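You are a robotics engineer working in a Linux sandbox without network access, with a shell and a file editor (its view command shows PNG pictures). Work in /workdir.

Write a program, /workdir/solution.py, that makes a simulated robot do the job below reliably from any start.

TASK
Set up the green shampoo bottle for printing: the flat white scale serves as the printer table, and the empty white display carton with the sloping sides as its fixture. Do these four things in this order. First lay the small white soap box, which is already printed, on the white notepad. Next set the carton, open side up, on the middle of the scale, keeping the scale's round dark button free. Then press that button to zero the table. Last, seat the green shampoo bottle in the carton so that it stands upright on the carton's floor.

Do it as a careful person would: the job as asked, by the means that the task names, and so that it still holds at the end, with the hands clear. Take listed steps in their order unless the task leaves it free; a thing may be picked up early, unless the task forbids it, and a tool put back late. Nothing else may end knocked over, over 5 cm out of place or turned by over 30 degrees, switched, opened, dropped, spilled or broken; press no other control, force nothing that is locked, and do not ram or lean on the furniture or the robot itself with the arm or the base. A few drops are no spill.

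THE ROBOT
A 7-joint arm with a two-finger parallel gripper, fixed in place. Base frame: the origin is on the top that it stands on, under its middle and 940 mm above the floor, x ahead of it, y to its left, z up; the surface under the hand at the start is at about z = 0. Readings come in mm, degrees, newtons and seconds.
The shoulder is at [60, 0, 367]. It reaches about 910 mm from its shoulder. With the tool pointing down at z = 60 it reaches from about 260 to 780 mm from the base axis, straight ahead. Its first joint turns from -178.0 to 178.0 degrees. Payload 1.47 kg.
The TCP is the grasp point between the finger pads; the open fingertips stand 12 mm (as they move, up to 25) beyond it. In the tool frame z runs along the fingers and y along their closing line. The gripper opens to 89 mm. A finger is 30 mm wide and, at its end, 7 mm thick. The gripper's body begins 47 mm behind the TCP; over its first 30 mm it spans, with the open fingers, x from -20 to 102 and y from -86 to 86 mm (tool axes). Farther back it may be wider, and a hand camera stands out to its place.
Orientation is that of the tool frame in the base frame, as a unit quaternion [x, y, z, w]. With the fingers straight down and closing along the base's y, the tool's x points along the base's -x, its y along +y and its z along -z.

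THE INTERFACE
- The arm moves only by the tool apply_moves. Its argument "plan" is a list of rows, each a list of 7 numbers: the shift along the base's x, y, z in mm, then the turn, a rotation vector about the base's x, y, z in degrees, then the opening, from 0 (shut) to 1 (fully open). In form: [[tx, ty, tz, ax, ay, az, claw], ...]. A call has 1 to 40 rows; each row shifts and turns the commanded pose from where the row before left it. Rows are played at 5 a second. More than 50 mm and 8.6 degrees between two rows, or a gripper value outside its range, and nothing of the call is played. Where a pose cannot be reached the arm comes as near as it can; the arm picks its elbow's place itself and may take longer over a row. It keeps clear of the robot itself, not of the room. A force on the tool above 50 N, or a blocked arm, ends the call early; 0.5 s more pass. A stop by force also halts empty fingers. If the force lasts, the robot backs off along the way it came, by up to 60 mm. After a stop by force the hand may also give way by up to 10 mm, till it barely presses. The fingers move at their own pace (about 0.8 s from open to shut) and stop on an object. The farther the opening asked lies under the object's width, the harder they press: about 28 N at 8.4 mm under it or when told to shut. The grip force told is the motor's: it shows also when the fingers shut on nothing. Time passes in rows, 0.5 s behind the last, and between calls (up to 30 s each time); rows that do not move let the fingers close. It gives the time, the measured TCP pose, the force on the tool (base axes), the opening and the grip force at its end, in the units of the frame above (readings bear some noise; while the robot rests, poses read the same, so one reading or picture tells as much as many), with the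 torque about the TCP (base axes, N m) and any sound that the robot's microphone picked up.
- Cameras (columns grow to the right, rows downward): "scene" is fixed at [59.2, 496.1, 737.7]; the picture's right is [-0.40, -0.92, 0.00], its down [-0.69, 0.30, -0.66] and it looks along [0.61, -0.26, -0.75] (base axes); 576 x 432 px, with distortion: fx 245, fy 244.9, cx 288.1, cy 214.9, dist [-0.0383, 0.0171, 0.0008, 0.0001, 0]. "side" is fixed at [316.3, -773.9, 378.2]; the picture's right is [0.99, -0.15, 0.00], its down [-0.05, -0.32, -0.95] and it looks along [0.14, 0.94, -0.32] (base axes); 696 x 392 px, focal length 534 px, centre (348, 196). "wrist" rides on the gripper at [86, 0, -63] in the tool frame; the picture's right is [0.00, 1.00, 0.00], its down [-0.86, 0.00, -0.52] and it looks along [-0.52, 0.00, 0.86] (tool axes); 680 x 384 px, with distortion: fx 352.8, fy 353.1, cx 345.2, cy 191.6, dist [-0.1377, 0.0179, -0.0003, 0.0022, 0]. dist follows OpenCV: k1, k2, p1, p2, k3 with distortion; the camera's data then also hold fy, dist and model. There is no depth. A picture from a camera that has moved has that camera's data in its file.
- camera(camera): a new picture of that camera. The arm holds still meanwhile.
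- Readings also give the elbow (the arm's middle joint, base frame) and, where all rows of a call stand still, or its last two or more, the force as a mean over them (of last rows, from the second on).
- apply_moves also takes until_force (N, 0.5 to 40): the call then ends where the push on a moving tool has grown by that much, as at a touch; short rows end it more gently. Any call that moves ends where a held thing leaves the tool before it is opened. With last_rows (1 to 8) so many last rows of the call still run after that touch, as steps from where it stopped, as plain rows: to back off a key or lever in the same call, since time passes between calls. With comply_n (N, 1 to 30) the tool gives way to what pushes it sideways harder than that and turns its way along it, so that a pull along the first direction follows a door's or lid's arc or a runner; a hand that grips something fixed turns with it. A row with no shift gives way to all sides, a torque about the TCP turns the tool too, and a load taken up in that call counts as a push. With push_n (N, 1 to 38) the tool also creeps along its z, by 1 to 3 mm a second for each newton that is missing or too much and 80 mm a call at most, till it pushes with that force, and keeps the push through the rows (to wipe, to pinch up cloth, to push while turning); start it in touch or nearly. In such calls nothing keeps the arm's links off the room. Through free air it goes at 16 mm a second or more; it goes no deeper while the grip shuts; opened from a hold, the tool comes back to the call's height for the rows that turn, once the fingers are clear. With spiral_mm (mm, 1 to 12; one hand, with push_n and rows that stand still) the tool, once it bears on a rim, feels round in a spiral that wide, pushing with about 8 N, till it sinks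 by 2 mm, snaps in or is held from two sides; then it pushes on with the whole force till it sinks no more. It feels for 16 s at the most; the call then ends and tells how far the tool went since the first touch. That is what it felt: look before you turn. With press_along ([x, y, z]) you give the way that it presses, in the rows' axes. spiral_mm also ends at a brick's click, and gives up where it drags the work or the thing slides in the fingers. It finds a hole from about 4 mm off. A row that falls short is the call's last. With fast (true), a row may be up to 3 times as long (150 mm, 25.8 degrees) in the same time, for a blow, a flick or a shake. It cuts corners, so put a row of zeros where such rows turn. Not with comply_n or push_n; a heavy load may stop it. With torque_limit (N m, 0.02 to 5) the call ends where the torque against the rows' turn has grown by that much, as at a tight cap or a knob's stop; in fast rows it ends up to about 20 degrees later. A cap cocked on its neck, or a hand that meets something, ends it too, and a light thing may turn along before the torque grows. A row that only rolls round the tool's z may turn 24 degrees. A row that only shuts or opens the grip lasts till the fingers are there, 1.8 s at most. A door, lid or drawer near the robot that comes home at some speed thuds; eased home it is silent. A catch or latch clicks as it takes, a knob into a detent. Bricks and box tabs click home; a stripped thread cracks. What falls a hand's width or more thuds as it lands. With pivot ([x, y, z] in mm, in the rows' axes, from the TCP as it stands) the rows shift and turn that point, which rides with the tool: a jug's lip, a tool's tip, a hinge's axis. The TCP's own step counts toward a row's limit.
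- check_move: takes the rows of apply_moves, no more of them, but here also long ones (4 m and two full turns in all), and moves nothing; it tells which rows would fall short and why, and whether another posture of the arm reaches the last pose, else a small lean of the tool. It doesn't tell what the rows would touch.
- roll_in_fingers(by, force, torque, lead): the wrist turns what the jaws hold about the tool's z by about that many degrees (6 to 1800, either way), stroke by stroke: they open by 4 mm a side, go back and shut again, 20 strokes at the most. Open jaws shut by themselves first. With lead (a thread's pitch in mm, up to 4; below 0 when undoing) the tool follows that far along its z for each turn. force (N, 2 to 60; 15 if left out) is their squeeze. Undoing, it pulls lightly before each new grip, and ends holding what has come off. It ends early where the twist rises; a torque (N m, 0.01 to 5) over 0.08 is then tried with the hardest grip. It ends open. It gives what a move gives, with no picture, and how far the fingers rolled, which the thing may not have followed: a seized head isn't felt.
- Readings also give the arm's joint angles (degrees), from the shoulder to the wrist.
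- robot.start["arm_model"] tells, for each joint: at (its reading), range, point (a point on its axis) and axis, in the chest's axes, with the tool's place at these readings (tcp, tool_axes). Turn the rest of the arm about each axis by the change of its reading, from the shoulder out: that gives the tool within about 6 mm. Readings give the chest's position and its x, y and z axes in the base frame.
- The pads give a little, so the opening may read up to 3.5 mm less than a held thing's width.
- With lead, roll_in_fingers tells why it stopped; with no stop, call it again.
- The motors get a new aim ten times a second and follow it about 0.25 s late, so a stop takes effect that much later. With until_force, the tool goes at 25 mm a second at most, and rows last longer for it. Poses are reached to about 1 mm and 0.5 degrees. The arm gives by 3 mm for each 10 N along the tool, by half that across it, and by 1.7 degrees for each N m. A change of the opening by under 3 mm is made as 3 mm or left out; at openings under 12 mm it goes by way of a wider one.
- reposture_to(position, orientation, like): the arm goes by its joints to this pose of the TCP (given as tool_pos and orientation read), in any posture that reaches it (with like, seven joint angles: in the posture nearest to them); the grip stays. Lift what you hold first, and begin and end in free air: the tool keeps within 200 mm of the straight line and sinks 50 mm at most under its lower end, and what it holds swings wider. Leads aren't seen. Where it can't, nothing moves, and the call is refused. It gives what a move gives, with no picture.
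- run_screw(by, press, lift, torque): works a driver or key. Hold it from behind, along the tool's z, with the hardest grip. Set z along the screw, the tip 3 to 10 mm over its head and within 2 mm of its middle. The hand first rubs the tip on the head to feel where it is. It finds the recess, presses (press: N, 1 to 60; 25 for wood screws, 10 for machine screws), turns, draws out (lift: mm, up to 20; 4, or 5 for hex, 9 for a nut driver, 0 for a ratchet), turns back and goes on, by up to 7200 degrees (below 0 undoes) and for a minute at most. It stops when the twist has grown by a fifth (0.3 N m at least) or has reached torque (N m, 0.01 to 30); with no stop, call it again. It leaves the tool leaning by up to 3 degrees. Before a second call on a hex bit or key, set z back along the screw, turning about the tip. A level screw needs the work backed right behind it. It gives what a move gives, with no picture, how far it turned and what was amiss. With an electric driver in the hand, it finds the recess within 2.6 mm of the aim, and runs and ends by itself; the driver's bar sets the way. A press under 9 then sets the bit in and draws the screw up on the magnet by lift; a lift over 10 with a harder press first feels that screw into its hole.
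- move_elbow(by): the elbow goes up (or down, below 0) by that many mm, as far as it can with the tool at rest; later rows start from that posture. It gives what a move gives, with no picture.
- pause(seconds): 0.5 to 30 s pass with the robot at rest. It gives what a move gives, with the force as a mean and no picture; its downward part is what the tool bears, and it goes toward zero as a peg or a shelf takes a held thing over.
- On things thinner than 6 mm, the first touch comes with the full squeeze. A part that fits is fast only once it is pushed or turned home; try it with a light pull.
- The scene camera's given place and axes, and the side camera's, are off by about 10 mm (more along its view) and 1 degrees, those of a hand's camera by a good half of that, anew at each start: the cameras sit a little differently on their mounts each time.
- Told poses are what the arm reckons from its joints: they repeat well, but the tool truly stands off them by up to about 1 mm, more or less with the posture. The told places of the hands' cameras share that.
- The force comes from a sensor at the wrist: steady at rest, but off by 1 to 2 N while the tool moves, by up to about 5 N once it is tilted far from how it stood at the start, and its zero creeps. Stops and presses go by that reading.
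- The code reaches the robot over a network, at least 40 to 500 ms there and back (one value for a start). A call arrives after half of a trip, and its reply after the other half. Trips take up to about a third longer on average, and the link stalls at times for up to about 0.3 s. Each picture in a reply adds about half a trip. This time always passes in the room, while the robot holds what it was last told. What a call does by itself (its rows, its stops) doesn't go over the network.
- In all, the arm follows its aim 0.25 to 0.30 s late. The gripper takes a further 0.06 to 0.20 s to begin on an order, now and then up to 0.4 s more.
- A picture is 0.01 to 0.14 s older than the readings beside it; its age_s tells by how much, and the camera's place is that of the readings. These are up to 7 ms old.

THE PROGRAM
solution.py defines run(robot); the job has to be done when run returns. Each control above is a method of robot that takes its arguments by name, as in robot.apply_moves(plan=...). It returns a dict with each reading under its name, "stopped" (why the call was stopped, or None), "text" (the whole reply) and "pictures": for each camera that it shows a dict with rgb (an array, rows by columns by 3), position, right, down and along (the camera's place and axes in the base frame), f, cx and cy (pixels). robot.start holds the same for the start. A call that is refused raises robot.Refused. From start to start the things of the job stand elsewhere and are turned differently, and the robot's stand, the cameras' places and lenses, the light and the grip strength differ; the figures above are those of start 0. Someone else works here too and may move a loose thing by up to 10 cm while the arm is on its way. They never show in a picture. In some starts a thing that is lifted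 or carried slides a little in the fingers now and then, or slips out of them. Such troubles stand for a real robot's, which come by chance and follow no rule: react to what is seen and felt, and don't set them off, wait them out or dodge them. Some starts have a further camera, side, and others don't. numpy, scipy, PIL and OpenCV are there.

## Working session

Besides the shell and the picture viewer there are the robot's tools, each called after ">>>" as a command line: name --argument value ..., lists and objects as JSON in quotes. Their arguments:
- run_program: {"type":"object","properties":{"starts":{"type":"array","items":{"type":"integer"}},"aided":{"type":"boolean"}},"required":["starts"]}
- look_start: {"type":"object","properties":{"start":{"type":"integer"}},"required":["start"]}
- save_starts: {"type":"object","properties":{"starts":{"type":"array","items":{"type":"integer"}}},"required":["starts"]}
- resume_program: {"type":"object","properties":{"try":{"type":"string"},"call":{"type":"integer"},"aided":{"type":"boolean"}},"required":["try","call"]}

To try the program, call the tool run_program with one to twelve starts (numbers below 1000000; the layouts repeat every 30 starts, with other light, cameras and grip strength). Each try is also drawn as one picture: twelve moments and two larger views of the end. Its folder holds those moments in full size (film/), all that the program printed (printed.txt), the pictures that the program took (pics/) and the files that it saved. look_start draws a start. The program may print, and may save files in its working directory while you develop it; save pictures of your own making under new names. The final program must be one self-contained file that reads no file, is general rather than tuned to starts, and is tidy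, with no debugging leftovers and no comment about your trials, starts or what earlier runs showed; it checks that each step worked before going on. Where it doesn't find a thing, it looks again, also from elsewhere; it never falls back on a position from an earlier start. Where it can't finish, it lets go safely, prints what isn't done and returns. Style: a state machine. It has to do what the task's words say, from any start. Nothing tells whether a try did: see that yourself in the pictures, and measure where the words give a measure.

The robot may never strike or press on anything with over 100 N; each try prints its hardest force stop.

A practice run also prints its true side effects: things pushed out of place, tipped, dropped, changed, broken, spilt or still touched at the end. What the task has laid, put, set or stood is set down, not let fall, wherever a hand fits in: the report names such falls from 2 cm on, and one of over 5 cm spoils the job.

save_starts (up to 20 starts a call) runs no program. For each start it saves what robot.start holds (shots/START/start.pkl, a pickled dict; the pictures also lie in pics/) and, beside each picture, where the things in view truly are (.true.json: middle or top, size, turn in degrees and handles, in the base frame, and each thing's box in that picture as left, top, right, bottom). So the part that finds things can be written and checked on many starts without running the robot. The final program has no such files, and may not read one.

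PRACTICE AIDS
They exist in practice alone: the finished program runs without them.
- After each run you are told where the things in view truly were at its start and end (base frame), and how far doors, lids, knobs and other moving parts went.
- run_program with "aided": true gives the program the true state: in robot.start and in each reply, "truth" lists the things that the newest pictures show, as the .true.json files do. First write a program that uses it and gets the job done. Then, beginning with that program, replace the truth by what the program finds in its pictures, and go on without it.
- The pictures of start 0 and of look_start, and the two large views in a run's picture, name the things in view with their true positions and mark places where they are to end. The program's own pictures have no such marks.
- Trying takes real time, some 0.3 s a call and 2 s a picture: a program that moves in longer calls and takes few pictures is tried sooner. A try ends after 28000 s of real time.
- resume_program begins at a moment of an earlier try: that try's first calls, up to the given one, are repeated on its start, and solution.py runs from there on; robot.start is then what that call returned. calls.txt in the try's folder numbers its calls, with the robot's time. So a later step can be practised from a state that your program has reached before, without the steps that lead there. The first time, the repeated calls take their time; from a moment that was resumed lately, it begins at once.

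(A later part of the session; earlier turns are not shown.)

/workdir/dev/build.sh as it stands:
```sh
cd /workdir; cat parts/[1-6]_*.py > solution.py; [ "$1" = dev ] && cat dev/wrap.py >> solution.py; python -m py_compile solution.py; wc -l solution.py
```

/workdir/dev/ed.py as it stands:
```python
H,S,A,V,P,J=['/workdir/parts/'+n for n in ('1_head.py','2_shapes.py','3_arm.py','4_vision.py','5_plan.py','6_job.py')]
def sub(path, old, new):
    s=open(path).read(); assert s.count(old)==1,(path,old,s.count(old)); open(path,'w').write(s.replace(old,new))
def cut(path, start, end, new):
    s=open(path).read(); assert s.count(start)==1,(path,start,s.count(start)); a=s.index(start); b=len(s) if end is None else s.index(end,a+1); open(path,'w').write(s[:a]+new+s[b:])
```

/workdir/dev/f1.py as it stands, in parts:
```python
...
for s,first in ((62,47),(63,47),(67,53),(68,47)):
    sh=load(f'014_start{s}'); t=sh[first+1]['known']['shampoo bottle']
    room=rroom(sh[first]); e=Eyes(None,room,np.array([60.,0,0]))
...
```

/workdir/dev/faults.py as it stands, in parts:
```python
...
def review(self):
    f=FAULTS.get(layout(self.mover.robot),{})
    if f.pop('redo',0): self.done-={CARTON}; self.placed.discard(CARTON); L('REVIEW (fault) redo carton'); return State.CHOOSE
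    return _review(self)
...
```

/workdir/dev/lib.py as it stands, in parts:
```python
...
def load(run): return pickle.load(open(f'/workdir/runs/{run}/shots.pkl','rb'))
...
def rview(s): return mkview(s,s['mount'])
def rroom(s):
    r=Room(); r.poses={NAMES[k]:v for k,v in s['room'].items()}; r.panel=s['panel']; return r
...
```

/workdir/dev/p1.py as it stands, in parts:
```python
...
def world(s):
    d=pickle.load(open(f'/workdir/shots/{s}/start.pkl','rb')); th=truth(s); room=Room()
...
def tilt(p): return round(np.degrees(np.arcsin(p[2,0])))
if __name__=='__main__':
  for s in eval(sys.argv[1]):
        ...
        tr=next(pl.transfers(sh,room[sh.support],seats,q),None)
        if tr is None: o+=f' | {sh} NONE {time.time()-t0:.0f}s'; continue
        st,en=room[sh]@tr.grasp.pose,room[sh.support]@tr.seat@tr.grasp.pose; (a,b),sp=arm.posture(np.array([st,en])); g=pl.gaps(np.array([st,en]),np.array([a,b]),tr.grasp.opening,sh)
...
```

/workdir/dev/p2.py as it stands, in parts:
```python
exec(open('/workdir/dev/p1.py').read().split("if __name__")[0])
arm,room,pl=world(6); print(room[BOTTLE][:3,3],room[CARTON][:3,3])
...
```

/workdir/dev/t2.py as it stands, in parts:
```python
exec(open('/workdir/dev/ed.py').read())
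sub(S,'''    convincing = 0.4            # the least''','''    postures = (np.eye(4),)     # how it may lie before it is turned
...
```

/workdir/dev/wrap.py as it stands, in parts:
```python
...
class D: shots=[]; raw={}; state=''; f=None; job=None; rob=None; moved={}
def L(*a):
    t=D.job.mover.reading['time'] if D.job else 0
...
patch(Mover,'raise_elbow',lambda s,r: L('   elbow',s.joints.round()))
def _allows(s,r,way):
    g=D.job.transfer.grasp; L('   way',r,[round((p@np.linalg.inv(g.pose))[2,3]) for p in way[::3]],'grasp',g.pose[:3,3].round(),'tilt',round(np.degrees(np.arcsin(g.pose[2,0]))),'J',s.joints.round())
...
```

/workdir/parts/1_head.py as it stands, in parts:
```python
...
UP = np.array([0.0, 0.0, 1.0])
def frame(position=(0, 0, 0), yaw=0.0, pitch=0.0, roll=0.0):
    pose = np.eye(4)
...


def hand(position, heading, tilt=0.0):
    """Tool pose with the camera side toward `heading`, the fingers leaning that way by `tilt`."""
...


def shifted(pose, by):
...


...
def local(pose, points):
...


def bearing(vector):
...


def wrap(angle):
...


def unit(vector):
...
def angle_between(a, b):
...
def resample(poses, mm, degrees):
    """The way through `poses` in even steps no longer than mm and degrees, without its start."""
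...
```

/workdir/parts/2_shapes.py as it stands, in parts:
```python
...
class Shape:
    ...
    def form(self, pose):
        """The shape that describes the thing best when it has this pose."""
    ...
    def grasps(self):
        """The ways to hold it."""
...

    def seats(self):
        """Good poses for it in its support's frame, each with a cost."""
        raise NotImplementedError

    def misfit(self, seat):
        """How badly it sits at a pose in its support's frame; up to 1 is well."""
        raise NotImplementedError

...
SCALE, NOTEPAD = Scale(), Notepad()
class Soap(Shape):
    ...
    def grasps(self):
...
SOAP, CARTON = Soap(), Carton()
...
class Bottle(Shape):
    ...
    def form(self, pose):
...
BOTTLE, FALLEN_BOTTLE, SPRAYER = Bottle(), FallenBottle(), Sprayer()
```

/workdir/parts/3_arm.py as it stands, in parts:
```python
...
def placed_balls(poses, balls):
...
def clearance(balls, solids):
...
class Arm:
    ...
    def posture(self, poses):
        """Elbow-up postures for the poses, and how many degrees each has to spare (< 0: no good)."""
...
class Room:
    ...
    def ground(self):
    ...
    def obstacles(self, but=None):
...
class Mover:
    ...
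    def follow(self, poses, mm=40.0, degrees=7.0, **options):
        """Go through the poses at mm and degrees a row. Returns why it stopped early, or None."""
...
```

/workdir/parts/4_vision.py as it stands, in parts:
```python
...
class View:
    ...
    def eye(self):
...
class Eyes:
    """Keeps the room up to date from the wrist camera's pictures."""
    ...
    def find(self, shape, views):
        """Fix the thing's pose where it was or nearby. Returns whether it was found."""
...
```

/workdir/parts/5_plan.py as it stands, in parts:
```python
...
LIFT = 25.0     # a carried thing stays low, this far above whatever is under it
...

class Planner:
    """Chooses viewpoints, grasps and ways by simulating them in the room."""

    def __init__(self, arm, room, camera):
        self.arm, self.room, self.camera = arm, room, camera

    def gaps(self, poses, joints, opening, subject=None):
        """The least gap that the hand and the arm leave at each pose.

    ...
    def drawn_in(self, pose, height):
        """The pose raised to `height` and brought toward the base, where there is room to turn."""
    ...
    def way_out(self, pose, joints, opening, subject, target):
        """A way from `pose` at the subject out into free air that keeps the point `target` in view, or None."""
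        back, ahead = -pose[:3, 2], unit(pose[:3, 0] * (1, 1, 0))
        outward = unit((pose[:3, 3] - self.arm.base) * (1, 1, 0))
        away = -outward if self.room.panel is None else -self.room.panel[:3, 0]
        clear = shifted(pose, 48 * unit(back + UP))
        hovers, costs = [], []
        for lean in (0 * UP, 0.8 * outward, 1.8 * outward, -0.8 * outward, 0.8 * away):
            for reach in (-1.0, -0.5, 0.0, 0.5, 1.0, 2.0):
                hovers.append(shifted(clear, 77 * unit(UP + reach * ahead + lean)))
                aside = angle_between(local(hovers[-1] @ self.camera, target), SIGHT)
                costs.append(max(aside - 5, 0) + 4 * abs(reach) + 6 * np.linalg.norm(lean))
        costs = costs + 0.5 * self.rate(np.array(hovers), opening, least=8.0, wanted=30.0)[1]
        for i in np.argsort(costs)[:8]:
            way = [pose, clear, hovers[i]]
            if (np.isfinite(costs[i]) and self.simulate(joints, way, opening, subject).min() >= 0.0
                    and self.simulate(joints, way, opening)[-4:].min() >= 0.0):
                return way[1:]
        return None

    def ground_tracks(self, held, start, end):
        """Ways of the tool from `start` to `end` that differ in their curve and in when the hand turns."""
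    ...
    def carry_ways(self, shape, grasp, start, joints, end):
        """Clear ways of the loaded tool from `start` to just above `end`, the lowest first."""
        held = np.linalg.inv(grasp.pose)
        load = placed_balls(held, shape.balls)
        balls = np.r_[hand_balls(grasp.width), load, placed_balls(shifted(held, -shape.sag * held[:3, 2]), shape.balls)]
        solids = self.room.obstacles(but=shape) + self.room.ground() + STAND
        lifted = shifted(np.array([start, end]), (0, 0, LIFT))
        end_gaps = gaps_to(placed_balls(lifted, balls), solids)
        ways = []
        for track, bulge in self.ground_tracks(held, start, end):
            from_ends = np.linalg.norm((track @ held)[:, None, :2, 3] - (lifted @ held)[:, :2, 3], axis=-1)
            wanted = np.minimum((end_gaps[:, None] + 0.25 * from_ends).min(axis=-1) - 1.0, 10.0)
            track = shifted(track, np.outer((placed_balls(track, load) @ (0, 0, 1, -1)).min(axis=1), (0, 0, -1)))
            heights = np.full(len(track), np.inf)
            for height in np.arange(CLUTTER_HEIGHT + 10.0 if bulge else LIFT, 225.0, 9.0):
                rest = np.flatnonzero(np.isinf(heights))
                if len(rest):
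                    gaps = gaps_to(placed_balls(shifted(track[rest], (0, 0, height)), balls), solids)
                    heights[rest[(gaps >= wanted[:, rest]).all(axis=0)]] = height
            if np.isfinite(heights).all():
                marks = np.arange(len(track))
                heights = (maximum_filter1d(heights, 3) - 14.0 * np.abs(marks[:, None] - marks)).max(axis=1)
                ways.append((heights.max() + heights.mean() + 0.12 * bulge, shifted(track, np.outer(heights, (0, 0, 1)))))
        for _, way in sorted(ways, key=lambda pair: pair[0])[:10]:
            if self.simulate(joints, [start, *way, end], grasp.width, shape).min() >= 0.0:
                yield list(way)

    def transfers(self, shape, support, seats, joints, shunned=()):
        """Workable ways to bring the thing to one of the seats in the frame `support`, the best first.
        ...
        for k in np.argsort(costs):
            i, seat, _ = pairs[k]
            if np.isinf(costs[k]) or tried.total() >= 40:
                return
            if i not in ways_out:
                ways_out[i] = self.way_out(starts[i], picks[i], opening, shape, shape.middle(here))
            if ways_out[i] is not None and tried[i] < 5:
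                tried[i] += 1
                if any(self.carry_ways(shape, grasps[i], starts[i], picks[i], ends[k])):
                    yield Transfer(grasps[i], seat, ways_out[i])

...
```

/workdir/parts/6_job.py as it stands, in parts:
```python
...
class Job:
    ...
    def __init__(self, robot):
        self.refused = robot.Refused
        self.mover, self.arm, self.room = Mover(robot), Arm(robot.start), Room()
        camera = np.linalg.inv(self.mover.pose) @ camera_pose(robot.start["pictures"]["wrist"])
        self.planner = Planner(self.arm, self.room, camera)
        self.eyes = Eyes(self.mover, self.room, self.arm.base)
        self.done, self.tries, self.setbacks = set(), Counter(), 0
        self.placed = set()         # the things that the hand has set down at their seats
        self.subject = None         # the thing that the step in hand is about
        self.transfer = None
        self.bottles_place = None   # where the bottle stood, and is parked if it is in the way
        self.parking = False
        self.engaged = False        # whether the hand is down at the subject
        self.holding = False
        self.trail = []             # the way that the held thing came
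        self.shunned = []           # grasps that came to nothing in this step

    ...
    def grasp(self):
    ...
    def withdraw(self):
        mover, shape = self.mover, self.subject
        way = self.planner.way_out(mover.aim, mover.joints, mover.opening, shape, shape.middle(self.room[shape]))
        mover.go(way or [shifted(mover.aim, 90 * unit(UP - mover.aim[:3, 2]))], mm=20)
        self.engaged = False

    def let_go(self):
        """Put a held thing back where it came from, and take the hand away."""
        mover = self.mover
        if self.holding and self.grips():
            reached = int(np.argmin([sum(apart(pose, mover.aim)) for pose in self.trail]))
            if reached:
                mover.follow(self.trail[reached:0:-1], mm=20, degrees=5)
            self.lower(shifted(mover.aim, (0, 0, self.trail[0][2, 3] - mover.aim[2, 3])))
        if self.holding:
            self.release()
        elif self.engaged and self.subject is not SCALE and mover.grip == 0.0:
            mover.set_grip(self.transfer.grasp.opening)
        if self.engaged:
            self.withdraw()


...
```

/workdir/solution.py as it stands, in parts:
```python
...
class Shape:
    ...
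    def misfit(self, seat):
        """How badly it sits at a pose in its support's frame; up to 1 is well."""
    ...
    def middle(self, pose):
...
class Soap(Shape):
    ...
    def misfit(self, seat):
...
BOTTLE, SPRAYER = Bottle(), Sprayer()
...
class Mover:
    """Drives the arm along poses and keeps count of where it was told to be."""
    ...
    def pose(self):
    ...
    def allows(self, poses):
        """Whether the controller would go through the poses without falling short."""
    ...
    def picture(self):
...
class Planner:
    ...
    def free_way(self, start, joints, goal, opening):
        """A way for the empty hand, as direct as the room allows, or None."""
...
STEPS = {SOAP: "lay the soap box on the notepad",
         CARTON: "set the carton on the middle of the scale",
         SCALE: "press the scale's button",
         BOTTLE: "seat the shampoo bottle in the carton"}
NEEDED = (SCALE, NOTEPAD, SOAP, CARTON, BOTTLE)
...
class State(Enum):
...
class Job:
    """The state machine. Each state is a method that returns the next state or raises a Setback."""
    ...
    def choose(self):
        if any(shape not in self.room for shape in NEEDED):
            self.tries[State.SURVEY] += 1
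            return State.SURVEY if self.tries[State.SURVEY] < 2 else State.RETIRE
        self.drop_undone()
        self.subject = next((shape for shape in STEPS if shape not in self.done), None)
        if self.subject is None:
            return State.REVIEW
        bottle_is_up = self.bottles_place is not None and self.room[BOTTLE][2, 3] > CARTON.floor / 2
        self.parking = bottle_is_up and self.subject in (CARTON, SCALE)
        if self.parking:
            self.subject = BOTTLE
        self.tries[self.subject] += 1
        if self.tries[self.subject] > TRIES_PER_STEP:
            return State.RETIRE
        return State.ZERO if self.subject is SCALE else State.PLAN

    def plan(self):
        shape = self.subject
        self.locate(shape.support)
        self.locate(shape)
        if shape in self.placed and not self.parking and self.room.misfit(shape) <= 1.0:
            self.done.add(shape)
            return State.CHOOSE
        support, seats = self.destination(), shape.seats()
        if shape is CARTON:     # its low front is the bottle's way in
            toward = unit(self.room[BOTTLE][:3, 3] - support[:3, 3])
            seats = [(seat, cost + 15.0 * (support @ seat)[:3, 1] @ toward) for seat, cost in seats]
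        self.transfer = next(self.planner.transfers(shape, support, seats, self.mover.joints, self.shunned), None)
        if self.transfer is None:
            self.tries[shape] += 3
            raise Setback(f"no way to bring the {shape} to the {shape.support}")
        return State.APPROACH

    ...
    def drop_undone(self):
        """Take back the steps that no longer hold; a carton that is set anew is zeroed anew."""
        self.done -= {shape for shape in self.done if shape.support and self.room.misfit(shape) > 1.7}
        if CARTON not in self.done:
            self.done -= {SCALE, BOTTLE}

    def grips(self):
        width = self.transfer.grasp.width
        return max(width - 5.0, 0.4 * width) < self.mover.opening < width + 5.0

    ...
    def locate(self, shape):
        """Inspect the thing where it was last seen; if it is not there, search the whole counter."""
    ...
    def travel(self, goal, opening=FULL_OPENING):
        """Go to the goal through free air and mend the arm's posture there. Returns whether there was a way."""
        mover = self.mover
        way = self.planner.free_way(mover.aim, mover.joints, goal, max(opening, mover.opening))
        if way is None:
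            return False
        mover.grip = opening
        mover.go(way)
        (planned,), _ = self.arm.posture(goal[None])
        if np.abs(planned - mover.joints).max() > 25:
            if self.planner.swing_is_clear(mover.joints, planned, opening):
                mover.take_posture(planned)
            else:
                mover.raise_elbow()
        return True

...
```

```bash
cd /workdir && cat > dev/f2.py <<'P'
exec(open('/workdir/dev/p1.py').read().split('if __name__')[0])
def attempt(pl,room,q,spots):
    o=''
    for name,sup,seats in (('direct',room[CARTON],BOTTLE.seats()),('park',np.eye(4),[(frame(p[:3,3],y),0.) for p in spots for y in range(0,360,15)])):
        t0=time.time(); tr=next(pl.transfers(BOTTLE,sup,seats,q),None)
        o+=f' {name} '+('NONE' if tr is None else f't{tilt(tr.grasp.pose)}/{tilt(room[BOTTLE]@tr.grasp.pose)}')+f' {time.time()-t0:.0f}s'
    return o
if sys.argv[1]=='rec':
  for s,first in ((62,47),(63,47),(67,53),(68,47)):
    sh=load(f'014_start{s}'); room=rroom(sh[first]); e=Eyes(None,room,np.array([60.,0,0])); vs=[rview(x) for x in sh[first:first+2]]
    e.find(BOTTLE,vs); arm,w,pl=world(s%30); pl.room=room
    print(s,attempt(pl,room,arm.posture(hand((450,0,400),0,20)[None])[0][0],[w[BOTTLE],w[CARTON]]),flush=True)
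else:
  rng=np.random.default_rng(1)
  for s in eval(sys.argv[1]):
    arm,room,pl=world(s); spots=[room[BOTTLE],room[CARTON]]; b0=room[BOTTLE]
    room.poses[SOAP]=room[NOTEPAD]@frame((0,0,6),90)
    room.poses[CARTON]=room[SCALE]@min([st for st,c in CARTON.seats() if c==0],key=lambda st:(room[SCALE]@st)[:3,1]@unit(b0[:3,3]-room[SCALE][:3,3]))
    for k in range(2):
        while True:
            c=room[CARTON][:3,3]+rng.uniform(.2,.8)*(b0[:3,3]-room[CARTON][:3,3])+rng.normal(0,70,3); c[2]=22.5
            p=frame(c,rng.uniform(0,360),90)@frame((0,0,-91)); room.poses[BOTTLE]=p
            if clearance(placed_balls(p,np.array([(0,0,z,24) for z in range(10,180,20)],float)),room.obstacles(BOTTLE)+room.ground()[1:])>0: break
        print(s,local(room[SCALE],c).round(),round(wrap(bearing(p[:3,2])-bearing(c))),attempt(pl,room,arm.posture(hand((450,0,400),0,20)[None])[0][0],spots),flush=True)
P
python dev/f2.py rec; python dev/f2.py "range(0,10)"
```

```text
62  direct t-65/25 1s park t-55/35 2s
63  direct NONE 0s park NONE 0s
67  direct NONE 0s park NONE 0s
68  direct t-65/25 1s park t-65/25 2s
0 [ 14. 237.  22.] 115  direct t75/-15 2s park t75/-15 2s
0 [ 51. 217.  22.] 115  direct t75/-15 2s park t-65/25 2s
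1 [ 96. 158.  22.] 104  direct t75/-15 1s park t-65/25 2s
1 [ 32. 279.  22.] -15  direct NONE 0s park NONE 0s
2 [125. 155.  22.] -87  direct t85/-5 2s park t85/-5 2s
2 [134. 163.  22.] 68  direct t75/-15 1s park t75/-15 3s
3 [-58. 280.  22.] -115  direct t-65/25 2s park t-65/25 2s
3 [-73. 219.  22.] 137  direct t-55/35 2s park t-55/35 2s
4 [150. 103.  22.] 72  direct t85/-5 2s park t85/-5 2s
4 [121. 228.  22.] 15  direct NONE 0s park NONE 0s
5 [ 13. 329.  22.] -41  direct t85/-5 2s park t85/-5 3s
5 [159. 181.  22.] -48  direct NONE 0s park NONE 0s
6 [180. 211.  22.] 23  direct t85/-5 3s park t85/-5 3s
6 [145. 244.  22.] -149  direct t-55/35 2s park t-55/35 3s
7 [ 31. 238.  22.] -146  direct t85/-5 2s park t85/-5 2s
7 [-99. 216.  22.] -9  direct t75/-15 2s park t75/-15 2s
8 [-77. 267.  22.] -178  direct t85/-5 2s park t85/-5 1s
8 [100. 241.  22.] -4  direct NONE 0s park NONE 0s
9 [191. 130.  22.] -178  direct t85/-5 2s park t85/-5 7s
9 [129.  89.  22.] -105  direct NONE 0s park NONE 0s
```

```bash
cd /workdir && python - <<'P'
exec(open('dev/ed.py').read())
sub(J,'''        self.locate(shape)
        if shape in self.placed''','''        self.locate(shape)
        if self.drop_undone():
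            return State.CHOOSE
        if shape in self.placed''')
cut(J,'''        """Take back the steps that no longer hold''','''    def grips''','''        """Take back the steps that no longer hold, and tell if there were any. A carton set anew is zeroed anew."""
        undone = {shape for shape in self.done if shape.support and self.room.misfit(shape) > 1.7}
        self.done -= undone | ({SCALE, BOTTLE} if CARTON in undone else set())
        return bool(undone)

''')
sub(J,'''        self.drop_undone()
        return State.RETIRE if len(self.done) == len(STEPS) else State.CHOOSE''','''        return State.CHOOSE if self.drop_undone() else State.RETIRE''')
cut(J,'''        way = self.planner.free_way(mover.aim, mover.joints, goal''','''        mover.grip = opening''','''        way = self.planner.free_way(mover.aim, mover.joints, goal, max(opening, mover.opening))
        if way is None or not mover.allows(way):
            return False
''')
P
sed -i 's/self.done-={CARTON}; self/self.done-={CARTON,SCALE,BOTTLE}; self/' dev/faults.py
sed -i 's/^def _allows(s,r,way):/def _allows(s,r,way):\n    if not D.job.holding: return r or L("   way refused by check_move",s.joints.round(),way[-1][:3,3].round())/' dev/wrap.py
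cat > dev/resume.sh <<'P'
# usage: resume.sh RUN SHOT  (dev only: preloads the room as it was at that shot)
cd /workdir; bash dev/build.sh dev; python - "$@" <<'Q'
import pickle,sys,re
exec(open('dev/p1.py').read().split('if __name__')[0])
run,i=sys.argv[1],int(sys.argv[2]); s=load(run)[i]; n=int(run.split('start')[1].split('_')[0])%30
d=pickle.load(open(f'shots/{n}/start.pkl','rb')); w=world(n)[1]
l=lambda a: np.array(a).tolist()
open('solution.py','a').write(f'''
_init=Job.__init__
def init(self,robot):
    robot.start.setdefault('arm_model',{ {k:l(v) for k,v in d['arm_model'].items()} })
    robot.start.setdefault('chest position',{l(d['chest position'])})
    robot.start['pictures']=robot.camera(camera='wrist')['pictures']
    _init(self,robot)
    N={{str(x):x for x in (*NEEDED,SPRAYER)}}
    self.room.poses={{N[k]:np.array(v) for k,v in { {k:l(v) for k,v in s['room'].items()} }.items()}}
    self.room.panel=np.array({l(s['panel'])}); self.eyes.mount=np.array({l(s['mount'])})
    self.done={{SOAP,CARTON,SCALE}}; self.placed={{SOAP,CARTON}}; self.bottles_place=np.array({l(w[BOTTLE])})
Job.__init__=init
Job.survey=lambda self: State.CHOOSE
_go=Mover.go
def go(self,poses,**k):
    _go(self,poses,**k)
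    if D.job.holding:
        self.picture(); t=D.raw.get(D.job.subject); p=self.pose@np.linalg.inv(D.job.transfer.grasp.pose)
        L('   held: model',D.job.subject.middle(p).round(),round(np.degrees(np.arccos(min(p[2,2],1)))),'true',t['centre'],t.get('tilt'),'torque',self.reading['ft_torque'],'F',self.reading['wrist_force'],self.reading['gripper_force'])
Mover.go=go
''')
Q
python -m py_compile solution.py
P
bash dev/resume.sh 014_start68 44; python - <<'P'
exec(open('/workdir/dev/lib.py').read())
sh=load('014_start68'); print([(i,sh[i]['tag'],sh[i]['room']['shampoo bottle'][:3,3].round()) for i in (42,43,44,45)])
P
```

```text
1753 solution.py
[(42, 'approach shampoo bottle', array([645., 424.,   0.])), (43, 'approach shampoo bottle', array([645., 424.,   0.])), (44, 'plan shampoo bottle', array([564., 101.,  21.])), (45, 'plan shampoo bottle', array([564., 101.,  21.]))]
```

>>> resume_program --try "014_start68" --call 129 --aided true

```text
start 68: the program ran to its end; ended at 415 s after 67 calls; force stops 0; side effects: shampoo tipped; picture: runs/015_start68/film.png
truly, at the start (base frame, mm): soap box middle [550.0, 98.0, 35.0], turned 0.0 degrees; returns pad middle [313.0, -153.0, 3.0], turned -134.0 degrees; display carton middle [600.0, 289.0, 48.0], turned 81.0 degrees; kitchen scale pan top [550.0, 98.0, 18.0], turned 0.0 degrees; kitchen scale tare button middle [605.0, -6.0, 19.0], slid to -0.0 (shut 0.0, open 2.0); shampoo bottle middle [644.0, 425.0, 91.0], turned -26.0 degrees; kitchen scale middle [550.0, 80.0, 9.0], turned 0.0 degrees
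truly, at the end (base frame, mm): soap box middle [312.0, -152.0, 23.0], turned -44.0 degrees; returns pad middle [313.0, -153.0, 3.0], turned -134.0 degrees; display carton middle [515.0, 96.0, 66.0], turned 87.0 degrees; kitchen scale pan top [550.0, 98.0, 18.0], turned 0.0 degrees; kitchen scale tare button middle [605.0, -6.0, 19.0], slid to -0.0 (shut 0.0, open 2.0); shampoo bottle middle [502.0, 328.0, 22.0], turned 78.0 degrees; display carton top [515.0, 96.0, 21.0], turned 87.0 degrees; kitchen scale middle [550.0, 80.0, 9.0], turned 0.0 degrees; spray bottle middle [840.0, 130.0, 135.0], turned 100.0 degrees; sponge middle [770.0, 54.0, 16.0]
truly, parts that move: kitchen scale tare button slides from 0 (shut) to 2 (open) mm: -0 at the start, -0 to 1.5 on the way, -0 at the end; spray bottle trigger turns from 0 (shut) to 20 (open) degrees: -0 at the start, -0 to -0 on the way, -0 at the end
CARRY: stopped in row 32: the held thing left the tool; the commanded pose is now the measured one
RECOVER: the arm fell short
RECOVER: the arm fell short
RECOVER: the arm fell short
RECOVER: the arm fell short
RECOVER: the arm fell short
RECOVER: the arm fell short
RECOVER: the arm fell short
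RECOVER: the arm fell short
RECOVER: the arm fell short
RECOVER: the arm fell short
RECOVER: the arm fell short
RECOVER: the arm fell short
RECOVER: the arm fell short
RECOVER: the arm fell short
RECOVER: the arm fell short
RECOVER: the arm fell short
RECOVER: the arm fell short
RECOVER: the arm fell short
RECOVER: the arm fell short
RECOVER: the arm fell short
RECOVER: the arm fell short
RECOVER: the arm fell short
RECOVER: the arm fell short
RECOVER: the arm fell short
RECOVER: the arm fell short
RECOVER: the arm fell short
RECOVER: the arm fell short
RECOVER: the arm fell short
RECOVER: the arm fell short
RETIRE: the arm fell short
Not done: set the carton on the middle of the scale; press the scale's button; seat the shampoo bottle in the carton.
```

```bash
cd /workdir && head -60 runs/015_start68/dev.txt | cut -c1-220
```

```text
 312.8 PLAN shampoo bottle
 315.6    find carton #0 n1 True m 0.49 cov 0.71 at [518  94  18] err [ 3 -2  0] 1
 319.5    find carton #1 n2 True m 0.50 cov 0.99 at [518  95  18] err [ 3 -1  0] -1
 319.5    find shampoo bottle #1 n2 True m 0.67 cov 1.00 at [672  94  23] err [ 2 -2  2] 
 325.8    find shampoo bottle #2 n1 True m 0.66 cov 1.00 at [671  95  23] err [ 1 -1  2] 
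 330.9    find shampoo bottle #3 n2 True m 0.69 cov 1.00 at [672  94  21] err [ 2 -3 -1] 
 330.9 PLAN shampoo bottle
 337.5    find carton #4 n1 True m 0.46 cov 0.87 at [518  94  18] err [ 3 -2  0] 0
 341.4    find carton #5 n2 True m 0.49 cov 1.00 at [515  94  18] err [ 0 -2  0] 1
 345.5    find shampoo bottle #6 n1 True m 0.63 cov 1.00 at [670  95  21] err [ 1 -2 -1] 
 350.8    find shampoo bottle #7 n2 True m 0.67 cov 1.00 at [673  94  21] err [ 2 -3 -1] 
 350.8 APPROACH shampoo bottle
 358.4    find shampoo bottle #8 n1 True m 0.69 cov 0.91 at [671  94  21] err [ 1 -2 -1] 
 361.4    find shampoo bottle #9 n1 True m 0.64 cov 0.68 at [674  95  21] err [ 3 -1 -1] 
 365.2 GRASP shampoo bottle
 366.8    grip 0.0 -> 23.2
 366.8 CARRY shampoo bottle
 366.8    way True [73, 73, 73, 79, 66, 62, 57, 52, 46, 44, 44] grasp [-14.  -0. 175.] tilt -65 J [ -18.   65.    7.   66.   19.   60. -123.]
 370.6    [truth] shampoo bottle [681.0, 6.0, 22.0] -173.0 -> [683.0, 5.0, 74.0] -173.0 tilt 89
 370.6    held: model [684.   5.  73.] 89 true [683.0, 5.0, 74.0] 89 torque [-0.36, 0.03, 0.01] F [0.1, 0.8, -3.0] 26.0
 378.0    stop: stopped in row 32: the held thing left the tool; the commanded pose is now the measured one dz -0.8 F [-0.3, 0.2, 0.0] open 0.0
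 378.0 !! SETBACK Setback stopped in row 32: the held thing left the tool; the commanded pose is now the measured one
 378.0 RECOVER shampoo bottle
 379.8    stop: the arm fell short dz -50.2 F [-0.2, 0.5, -0.4] open 0.0
 379.8 !! SETBACK Setback the arm fell short
 379.8 RECOVER shampoo bottle
 381.6    grip 58.0 -> 58.0
 382.8    stop: the arm fell short dz -82.2 F [-0.4, 0.5, -0.2] open 58.0
 382.8 !! SETBACK Setback the arm fell short
 382.8 RECOVER shampoo bottle
 384.1    stop: the arm fell short dz -78.7 F [-0.4, 0.4, 0.0] open 58.0
 384.1 !! SETBACK Setback the arm fell short
 384.1 RECOVER shampoo bottle
 385.2    stop: the arm fell short dz -81.0 F [-0.2, 0.4, -0.3] open 58.0
 385.2 !! SETBACK Setback the arm fell short
 385.2 RECOVER shampoo bottle
 386.3    stop: the arm fell short dz -81.9 F [-0.2, 0.4, -0.1] open 58.0
 386.3 !! SETBACK Setback the arm fell short
 386.3 RECOVER shampoo bottle
 387.4    stop: the arm fell short dz -81.4 F [-0.1, 0.4, 0.1] open 58.0
 387.4 !! SETBACK Setback the arm fell short
 387.4 RECOVER shampoo bottle
 388.6    stop: the arm fell short dz -81.3 F [-0.3, 0.2, -0.2] open 58.0
 388.6 !! SETBACK Setback the arm fell short
 388.6 RECOVER shampoo bottle
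 389.7    stop: the arm fell short dz -80.8 F [-0.3, 0.3, 0.1] open 58.0
 389.7 !! SETBACK Setback the arm fell short
 389.7 RECOVER shampoo bottle
 390.9    stop: the arm fell short dz -80.9 F [-0.2, 0.3, 0.1] open 58.0
 390.9 !! SETBACK Setback the arm fell short
 390.9 RECOVER shampoo bottle
 392.3    stop: the arm fell short dz -82.6 F [-0.1, 0.1, 0.3] open 58.3
 392.3 !! SETBACK Setback the arm fell short
 392.3 RECOVER shampoo bottle
 393.4    stop: the arm fell short dz -83.1 F [-0.2, 0.4, 0.1] open 58.0
 393.4 !! SETBACK Setback the arm fell short
 393.4 RECOVER shampoo bottle
 394.6    stop: the arm fell short dz -80.8 F [-0.6, 0.3, 0.2] open 58.0
 394.6 !! SETBACK Setback the arm fell short
 394.6 RECOVER shampoo bottle
```

View /workdir/runs/015_start68/film.png

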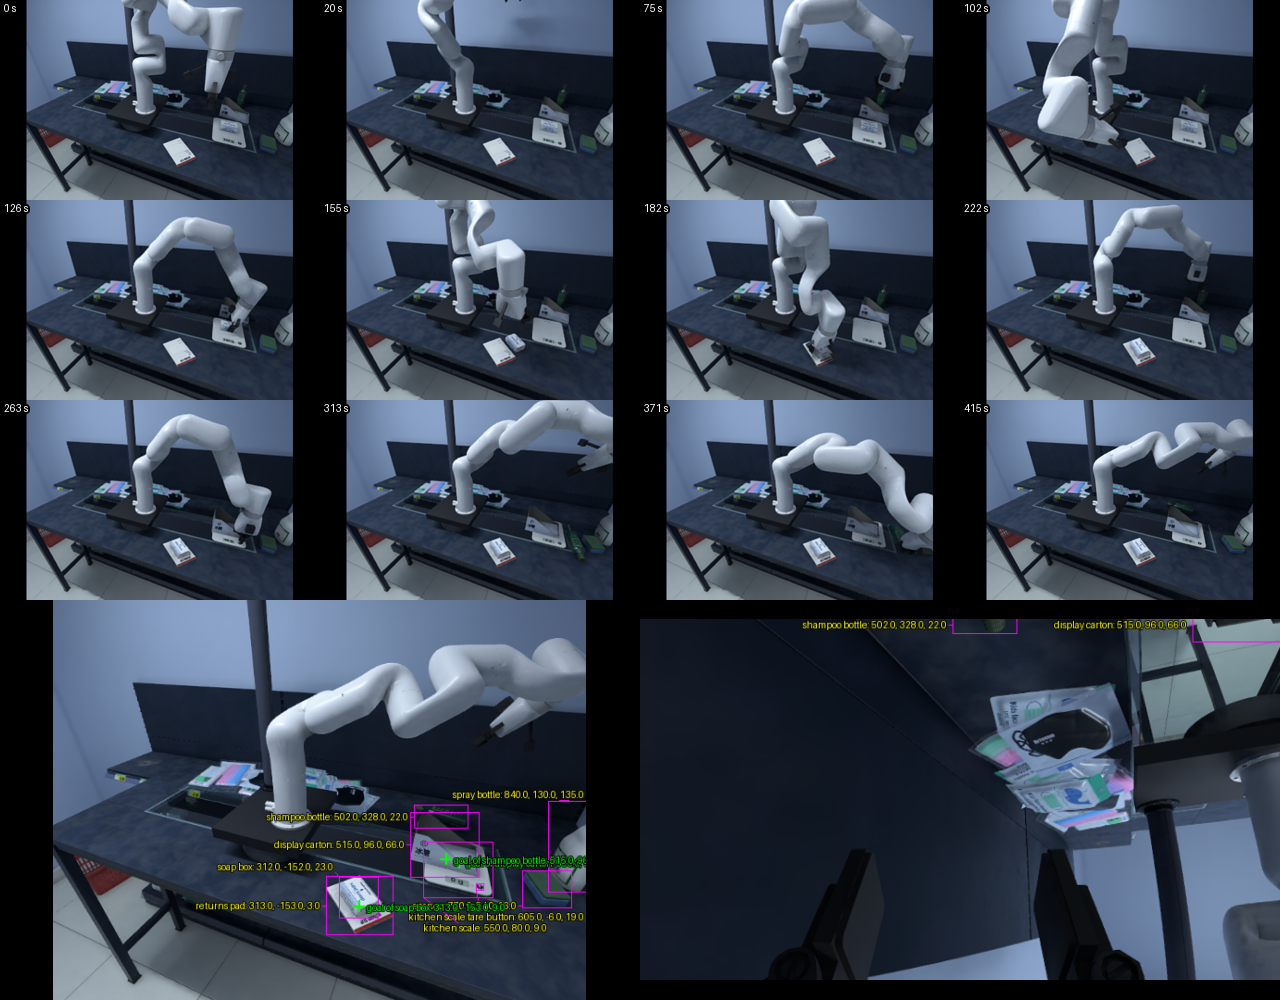

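```bash
cd /workdir && python - <<'P'
exec(open('dev/ed.py').read())
cut(J,'''        mover.go(way or [shifted(mover.aim''','''    def let_go''','''        self.engaged = False
        mover.follow(way or [self.planner.drawn_in(mover.aim, mover.aim[2, 3] + 70)], mm=20, until_force=None)

'''.replace(', until_force=None',''))
sub(P,'''                if any(self.carry_ways(shape, grasps[i], starts[i], picks[i], ends[k])):
''','''                if (self.way_out(ends[k], drops[k], grasps[i].release, shape, shape.middle(support @ seat))
                        and any(self.carry_ways(shape, grasps[i], starts[i], picks[i], ends[k]))):
''')
P
grep -n "def drawn_in" -A7 parts/5_plan.py; python dev/p1.py "range(20)"; python dev/f2.py rec
```

```text
50:    def drawn_in(self, pose, height):
51-        """The pose raised to `height` and brought toward the base, where there is room to turn."""
52-        outward = (pose[:3, 3] - self.arm.base) * (1, 1, 0)
53-        radius, rise = np.linalg.norm(outward), max(height - pose[2, 3], 0.0)
54-        change = max(340 - radius, 0.0) - min(max(radius - 430, 0.0), 1.2 * rise)
55-        return shifted(pose, change * outward / radius + (0, 0, rise))
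56-
57-    def free_way(self, start, joints, goal, opening):
 0 | soap 1s t-15 gap[42. 30.] sp[40.  7.] h43 m21 | cart 4s t0 gap[26. 79.] sp[20. 17.] h52 y90 press 0 | sham 3s t30 gap[30. 80.] sp[24. 24.] h107
 1 | soap 1s t-15 gap[42. 26.] sp[34.  7.] h43 m21 | cart 2s t0 gap[77. 95.] sp[23. 17.] h52 y90 press 0 | sham 3s t45 gap[46. 77.] sp[22. 24.] h80
 2 | soap 1s t-15 gap[42. 30.] sp[30. 11.] h43 m21 | cart 3s t0 gap[28. 79.] sp[20. 13.] h53 y90 press 0 | sham 2s t0 gap[78. 75.] sp[45. 32.] h71
 3 | soap 1s t-15 gap[17. 30.] sp[30. 10.] h43 m21 | cart 2s t-15 gap[78. 86.] sp[45. 32.] h52 y90 press 0 | sham 3s t45 gap[25. 76.] sp[40. 25.] h98
 4 | soap 1s t-15 gap[42. 30.] sp[40.  7.] h43 m21 | cart 2s t0 gap[25. 95.] sp[29. 21.] h52 y90 press 0 | sham 3s t30 gap[28. 79.] sp[24. 48.] h71
 5 | soap 8s t-15 gap[42. 30.] sp[22. 10.] h43 m6 | cart 2s t-15 gap[80. 98.] sp[26. 22.] h52 y90 press 0 | sham 3s t0 gap[44. 74.] sp[30. 28.] h71
 6 | soap 4s t-15 gap[42. 30.] sp[12. 15.] h53 m6 | cart 2s t-15 gap[60. 96.] sp[35. 19.] h52 y90 press -12 | sham 3s t-30 gap[ 6. 80.] sp[21. 23.] h106
 7 | soap 1s t-15 gap[33. 30.] sp[34. 13.] h43 m21 | cart 4s t0 gap[77. 95.] sp[21. 18.] h53 y90 press 0 | sham 3s t0 gap[26. 75.] sp[23. 34.] h71
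 8 | soap 1s t-15 gap[42. 30.] sp[41. 16.] h43 m21 | cart 2s t0 gap[30. 95.] sp[33. 19.] h52 y90 press 0 | sham 3s t45 gap[41. 76.] sp[27. 26.] h89
 9 | soap 1s t-15 gap[42. 30.] sp[41. 10.] h43 m21 | cart 2s t0 gap[35. 95.] sp[18. 19.] h52 y90 press 0 | sham 3s t15 gap[25. 75.] sp[35. 25.] h71
10 | soap 1s t-15 gap[42. 30.] sp[ 6. 14.] h43 m21 | cart 1s t0 gap[77. 95.] sp[31. 39.] h52 y90 press 12 | shampoo bottle NONE 0s
11 | soap 1s t-15 gap[42. 30.] sp[36. 10.] h43 m21 | cart 2s t-15 gap[78. 96.] sp[28. 36.] h52 y90 press 0 | sham 3s t30 gap[58. 76.] sp[22. 44.] h80
12 | soap 1s t-15 gap[42. 30.] sp[32. 12.] h43 m21 | cart 4s t-15 gap[38. 79.] sp[28. 32.] h70 y90 press 0 | sham 3s t0 gap[44. 77.] sp[44. 33.] h71
13 | soap 1s t-15 gap[42. 30.] sp[26.  9.] h43 m6 | cart 2s t0 gap[37. 93.] sp[32. 20.] h52 y-90 press 0 | sham 3s t45 gap[42. 76.] sp[42. 21.] h116
14 | soap 1s t-15 gap[42. 30.] sp[32.  5.] h43 m21 | cart 2s t-15 gap[36. 98.] sp[30. 28.] h52 y90 press 0 | sham 3s t15 gap[58. 75.] sp[16. 28.] h71
15 | soap 6s t-15 gap[42. 30.] sp[14.  6.] h43 m11 | cart 2s t-15 gap[31. 80.] sp[33. 22.] h52 y90 press -12 | sham 3s t15 gap[28. 78.] sp[35. 20.] h80
16 | soap 2s t-15 gap[42. 27.] sp[38.  7.] h43 m21 | cart 2s t-15 gap[69. 96.] sp[40. 37.] h52 y90 press 0 | sham 3s t45 gap[26. 76.] sp[27. 28.] h89
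17 | soap 1s t-15 gap[39. 30.] sp[36. 18.] h43 m21 | cart 5s t0 gap[46. 79.] sp[21. 38.] h53 y-90 press 0 | sham 4s t0 gap[92. 74.] sp[35. 47.] h89
18 | soap 1s t-15 gap[42. 30.] sp[37.  8.] h43 m6 | cart 3s t0 gap[45. 95.] sp[33. 19.] h52 y90 press 0 | sham 3s t15 gap[58. 78.] sp[31. 24.] h71
19 | soap 1s t-15 gap[42. 30.] sp[34.  7.] h43 m21 | cart 3s t0 gap[31. 95.] sp[27. 17.] h52 y90 press 0 | sham 3s t15 gap[64. 78.] sp[32. 22.] h71
62  direct t-65/25 1s park t-55/35 1s
63  direct NONE 0s park NONE 0s
67  direct NONE 0s park NONE 0s
68  direct t-65/25 2s park t-65/25 2s
```

```bash
cd /workdir && python - <<'P'
exec(open('dev/ed.py').read())
cut(J,'''        self.engaged = False
        mover.follow(way or''','''    def let_go''','''        clear = backed_off(mover.aim)
        mover.follow(way or [clear, self.planner.drawn_in(clear, clear[2, 3] + 50)], mm=20)
        self.engaged = False

''')
sub(P,'''        back, ahead = -pose[:3, 2], unit(pose[:3, 0] * (1, 1, 0))
        outward = unit((pose[:3, 3] - self.arm.base) * (1, 1, 0))
''','''        ahead, outward = unit(np.array([pose[:3, 0], pose[:3, 3] - self.arm.base]) * (1, 1, 0))
''')
sub(P,'''        clear = shifted(pose, 48 * unit(back + UP))
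        hovers, costs = [], []''','''        clear, hovers, costs = backed_off(pose), [], []''')
sub(P,'''class Planner:''','''def backed_off(pose):
    """The tool pose drawn back and up, so that the fingers are off what they worked on."""
    return shifted(pose, 48 * unit(UP - pose[:3, 2]))


class Planner:''')
P
bash dev/resume.sh 014_start68 44
```

```text
1758 solution.py
```

>>> resume_program --try "014_start68" --call 129 --aided true

```text
start 68: the program ran to its end; ended at 570 s after 144 calls; force stops 0; side effects: none; picture: runs/016_start68/film.png
truly, at the start (base frame, mm): soap box middle [550.0, 98.0, 35.0], turned 0.0 degrees; returns pad middle [313.0, -153.0, 3.0], turned -134.0 degrees; display carton middle [600.0, 289.0, 48.0], turned 81.0 degrees; kitchen scale pan top [550.0, 98.0, 18.0], turned 0.0 degrees; kitchen scale tare button middle [605.0, -6.0, 19.0], slid to -0.0 (shut 0.0, open 2.0); shampoo bottle middle [644.0, 425.0, 91.0], turned -26.0 degrees; kitchen scale middle [550.0, 80.0, 9.0], turned 0.0 degrees
truly, at the end (base frame, mm): soap box middle [312.0, -152.0, 23.0], turned -44.0 degrees; returns pad middle [313.0, -153.0, 3.0], turned -134.0 degrees; display carton middle [534.0, 101.0, 65.0], turned 97.0 degrees; kitchen scale tare button middle [600.0, 4.0, 19.0], slid to -0.0 (shut 0.0, open 2.0); shampoo bottle middle [534.0, 102.0, 112.0], turned 42.0 degrees
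truly, parts that move: kitchen scale tare button slides from 0 (shut) to 2 (open) mm: -0 at the start, -0 to 1.6 on the way, -0 at the end; spray bottle trigger turns from 0 (shut) to 20 (open) degrees: -0 at the start, -0 to -0 on the way, -0 at the end
Done.
```

```bash
cd /workdir && grep -v "find.*True" runs/016_start68/dev.txt | cut -c1-200 | head -90
```

```text
 312.8 PLAN shampoo bottle
 332.8 PLAN shampoo bottle
 353.8 APPROACH shampoo bottle
 370.3 GRASP shampoo bottle
 372.1    grip 0.0 -> 23.2
 372.1 CARRY shampoo bottle
 372.1    way True [73, 73, 73, 79, 66, 62, 57, 52, 46, 44, 44] grasp [-14.  -0. 175.] tilt -65 J [ -19.   65.    7.   66.   19.   60. -123.]
 375.9    [truth] shampoo bottle [681.0, 6.0, 22.0] -173.0 -> [683.0, 5.0, 62.0] -172.0 tilt 79
 375.9    held: model [684.   4.  72.] 90 true [683.0, 5.0, 62.0] 79 torque [-0.36, 0.01, -0.01] F [0.0, 0.7, -3.2] 26.0
 387.2    [truth] carton [515.0, 96.0, 66.0] 87.0 -> [500.0, 94.0, 66.0] 94.0 tilt 0
 387.2    [truth] shampoo bottle [683.0, 5.0, 62.0] -172.0 -> [638.0, 445.0, 136.0] 28.0 tilt 19
 387.2    [truth] scale [550.0, 80.0, 9.0] 0.0 -> [535.0, 82.0, 9.0] 7.0 tilt 0
 387.2    held: model [645. 425. 134.] 0 true [638.0, 445.0, 136.0] 19 torque [-0.16, 0.04, 0.11] F [0.4, 1.6, -3.2] 25.6
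 387.2    find carton #12 n1 False m 0.00 cov 0.00 at [515  94  18] err [15  0  0] -6
 387.2 SET_DOWN shampoo bottle
 393.8    stop: touch dz 26.6 F [0.4, 1.6, -0.3] open 23.2
 395.3    grip 48.0 -> 48.1
 397.8 CHECK shampoo bottle
 401.3    [truth] shampoo bottle [638.0, 445.0, 136.0] 28.0 -> [634.0, 454.0, 91.0] 28.0 tilt 0
 407.4    reposture [ 37.  20.  -1.  98.   3.  47. 169.]
 407.4    find carton #14 n2 False m 0.00 cov 0.00 at [515  94  18] err [15  0  0] -6
 407.4 PLAN carton
 425.7 APPROACH carton
 439.4 GRASP carton
 441.2    grip 0.0 -> 2.9
 441.2 CARRY carton
 441.2    way True [43, 52, 52, 52, 52, 52, 52, 52, 52, 52, 43] grasp [ 3. 90. 90.] tilt 15 J [ 24.  11.  -5. 147. -28.  29. 130.]
 443.9    [truth] carton [500.0, 94.0, 66.0] 94.0 -> [500.0, 95.0, 90.0] 94.0 tilt 0
 443.9    held: model [500.  93.  90.] 0 true [500.0, 95.0, 90.0] 0 torque [0.02, 0.01, 0.01] F [-0.4, -0.2, -0.6] 23.4
 445.8    [truth] carton [500.0, 95.0, 90.0] 94.0 -> [533.0, 99.0, 90.0] 97.0 tilt 0
 445.8    held: model [533.  98.  90.] 0 true [533.0, 99.0, 90.0] 0 torque [0.08, 0.01, 0.02] F [-0.4, -0.4, -0.3] 22.3
 445.8 SET_DOWN carton
 451.6    stop: touch dz 23.6 F [-0.5, -0.2, 0.7] open 2.9
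 453.1    grip 27.0 -> 26.8
 455.6 CHECK carton
 458.0    [truth] carton [533.0, 99.0, 90.0] 97.0 -> [534.0, 101.0, 66.0] 97.0 tilt 0
 462.7 ZERO scale
 476.2    stop: touch dz 6.4 F [-0.6, 0.1, 2.0] open 0.0
 479.0 PLAN shampoo bottle
 497.6 APPROACH shampoo bottle
 509.3 GRASP shampoo bottle
 511.1    grip 0.0 -> 23.6
 511.1 CARRY shampoo bottle
 511.1    way True [44, 44, 44, 44, 44, 44, 44, 57, 71, 71, 53] grasp [ -5.   2. 180.] tilt -30 J [ 18.  52.  21.  76.  14.  38. 112.]
 514.2    [truth] shampoo bottle [634.0, 454.0, 91.0] 28.0 -> [634.0, 454.0, 135.0] 28.0 tilt 0
 514.2    held: model [635. 452. 135.] 0 true [634.0, 454.0, 135.0] 0 torque [-0.1, 0.04, 0.0] F [0.0, 0.7, -2.9] 25.8
 520.5    [truth] shampoo bottle [634.0, 454.0, 135.0] 28.0 -> [534.0, 102.0, 138.0] 42.0 tilt 0
 520.5    held: model [535. 100. 144.] 0 true [534.0, 102.0, 138.0] 0 torque [-0.1, 0.05, 0.02] F [0.0, 0.8, -3.1] 25.7
 520.5    find carton #36 n1 False m 0.44 cov 0.33 at [536 100  18] err [ 2 -1  0] 0
 520.5 SET_DOWN shampoo bottle
 525.9    stop: touch dz 30.4 F [0.0, 0.9, -2.5] open 23.2
 527.3    stop: touch dz 30.4 F [0.4, 1.1, -2.9] open 23.2
 528.9    grip 48.0 -> 48.1
 531.4 CHECK shampoo bottle
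 534.4    [truth] shampoo bottle [534.0, 102.0, 138.0] 42.0 -> [534.0, 102.0, 112.0] 42.0 tilt 0
 538.9 REVIEW 
 550.1    reposture [ 16.  10.   1. 130. -31.  80. 154.]
 560.7 RETIRE 
 570.1    reposture [ -2. -23.   0. 121.   0.  73.   0.]
 570.1 END done ['carton', 'scale', 'soap box', 'shampoo bottle'] cpu 75 pics 43 setbacks 0
```

```bash
cd /workdir && python - <<'P'
exec(open('dev/ed.py').read())
sub(S,'''    def misfit(self, seat):
        return np.inf
''','''    def righting(self, pose):
        """The foot stays down on the way, as a grip on the cap alone would let the bottle droop."""
        axis, radius = pose[:3, 2], self.size[1] / 2
        upright = shifted(pose, radius * axis * (1, 1, 0))
        turn = angle_between(axis, UP) * unit(np.cross(axis, UP))
        upright[:3, :3] = Rotation.from_rotvec(turn, degrees=True).as_matrix() @ pose[:3, :3]
        poses = resample([pose, upright], 20.0, 6.0)
        rises = 8.0 + radius * (np.hypot(*poses[:, :2, 2].T) - np.hypot(*axis[:2]))
        return list(shifted(poses, np.outer(rises, UP)))

    def misfit(self, seat):
        return np.inf
''')
sub(S,'''    def seats(self):
        """Good poses''','''    def righting(self, pose):
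        """The poses by which it is stood up from this one before it is carried."""
        return []

    def seats(self):
        """Good poses''')
sub(P,'''        held = np.linalg.inv(grasp.pose)
        load =''','''        held = np.linalg.inv(grasp.pose)
        lead = [start, *(pose @ grasp.pose for pose in shape.form(start @ held).righting(start @ held))]
        load =''')
sub(P,'lifted = shifted(np.array([start, end]), (0, 0, LIFT))','lifted = shifted(np.array([lead[-1], end]), (0, 0, LIFT))')
sub(P,'self.ground_tracks(held, start, end):','self.ground_tracks(held, lead[-1], end):')
sub(P,'''[start, *way, end], grasp.width, shape).min() >= 0.0:
                yield list(way)''','''[*lead, *way, end], grasp.width, shape).min() >= 0.0:
                yield [*lead[1:], *way]''')
P
python dev/f2.py rec; python dev/f2.py "range(0,10)"; python - <<'P'
exec(open('/workdir/dev/lib.py').read())
sh=load('014_start62'); print([(i,sh[i]['tag'],sh[i]['room']['shampoo bottle'][:3,3].round()) for i in (42,43,44,45)])
P
bash dev/resume.sh 014_start62 44
```

```text
62  direct t-65/25 2s park t-55/35 2s
63  direct NONE 0s park NONE 0s
67  direct NONE 0s park NONE 0s
68  direct t-65/25 2s park t-65/25 2s
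0 [ 14. 237.  22.] 115  direct NONE 109s park NONE 66s
0 [ 51. 217.  22.] 115  direct NONE 111s park NONE 63s
1 [ 96. 158.  22.] 104  direct NONE 71s park NONE 73s
1 [ 32. 279.  22.] -15  direct NONE 0s park NONE 0s
Still running in the background as job /tmp/bash_jobs.1000/9608acf83961 (pid 30511).
```

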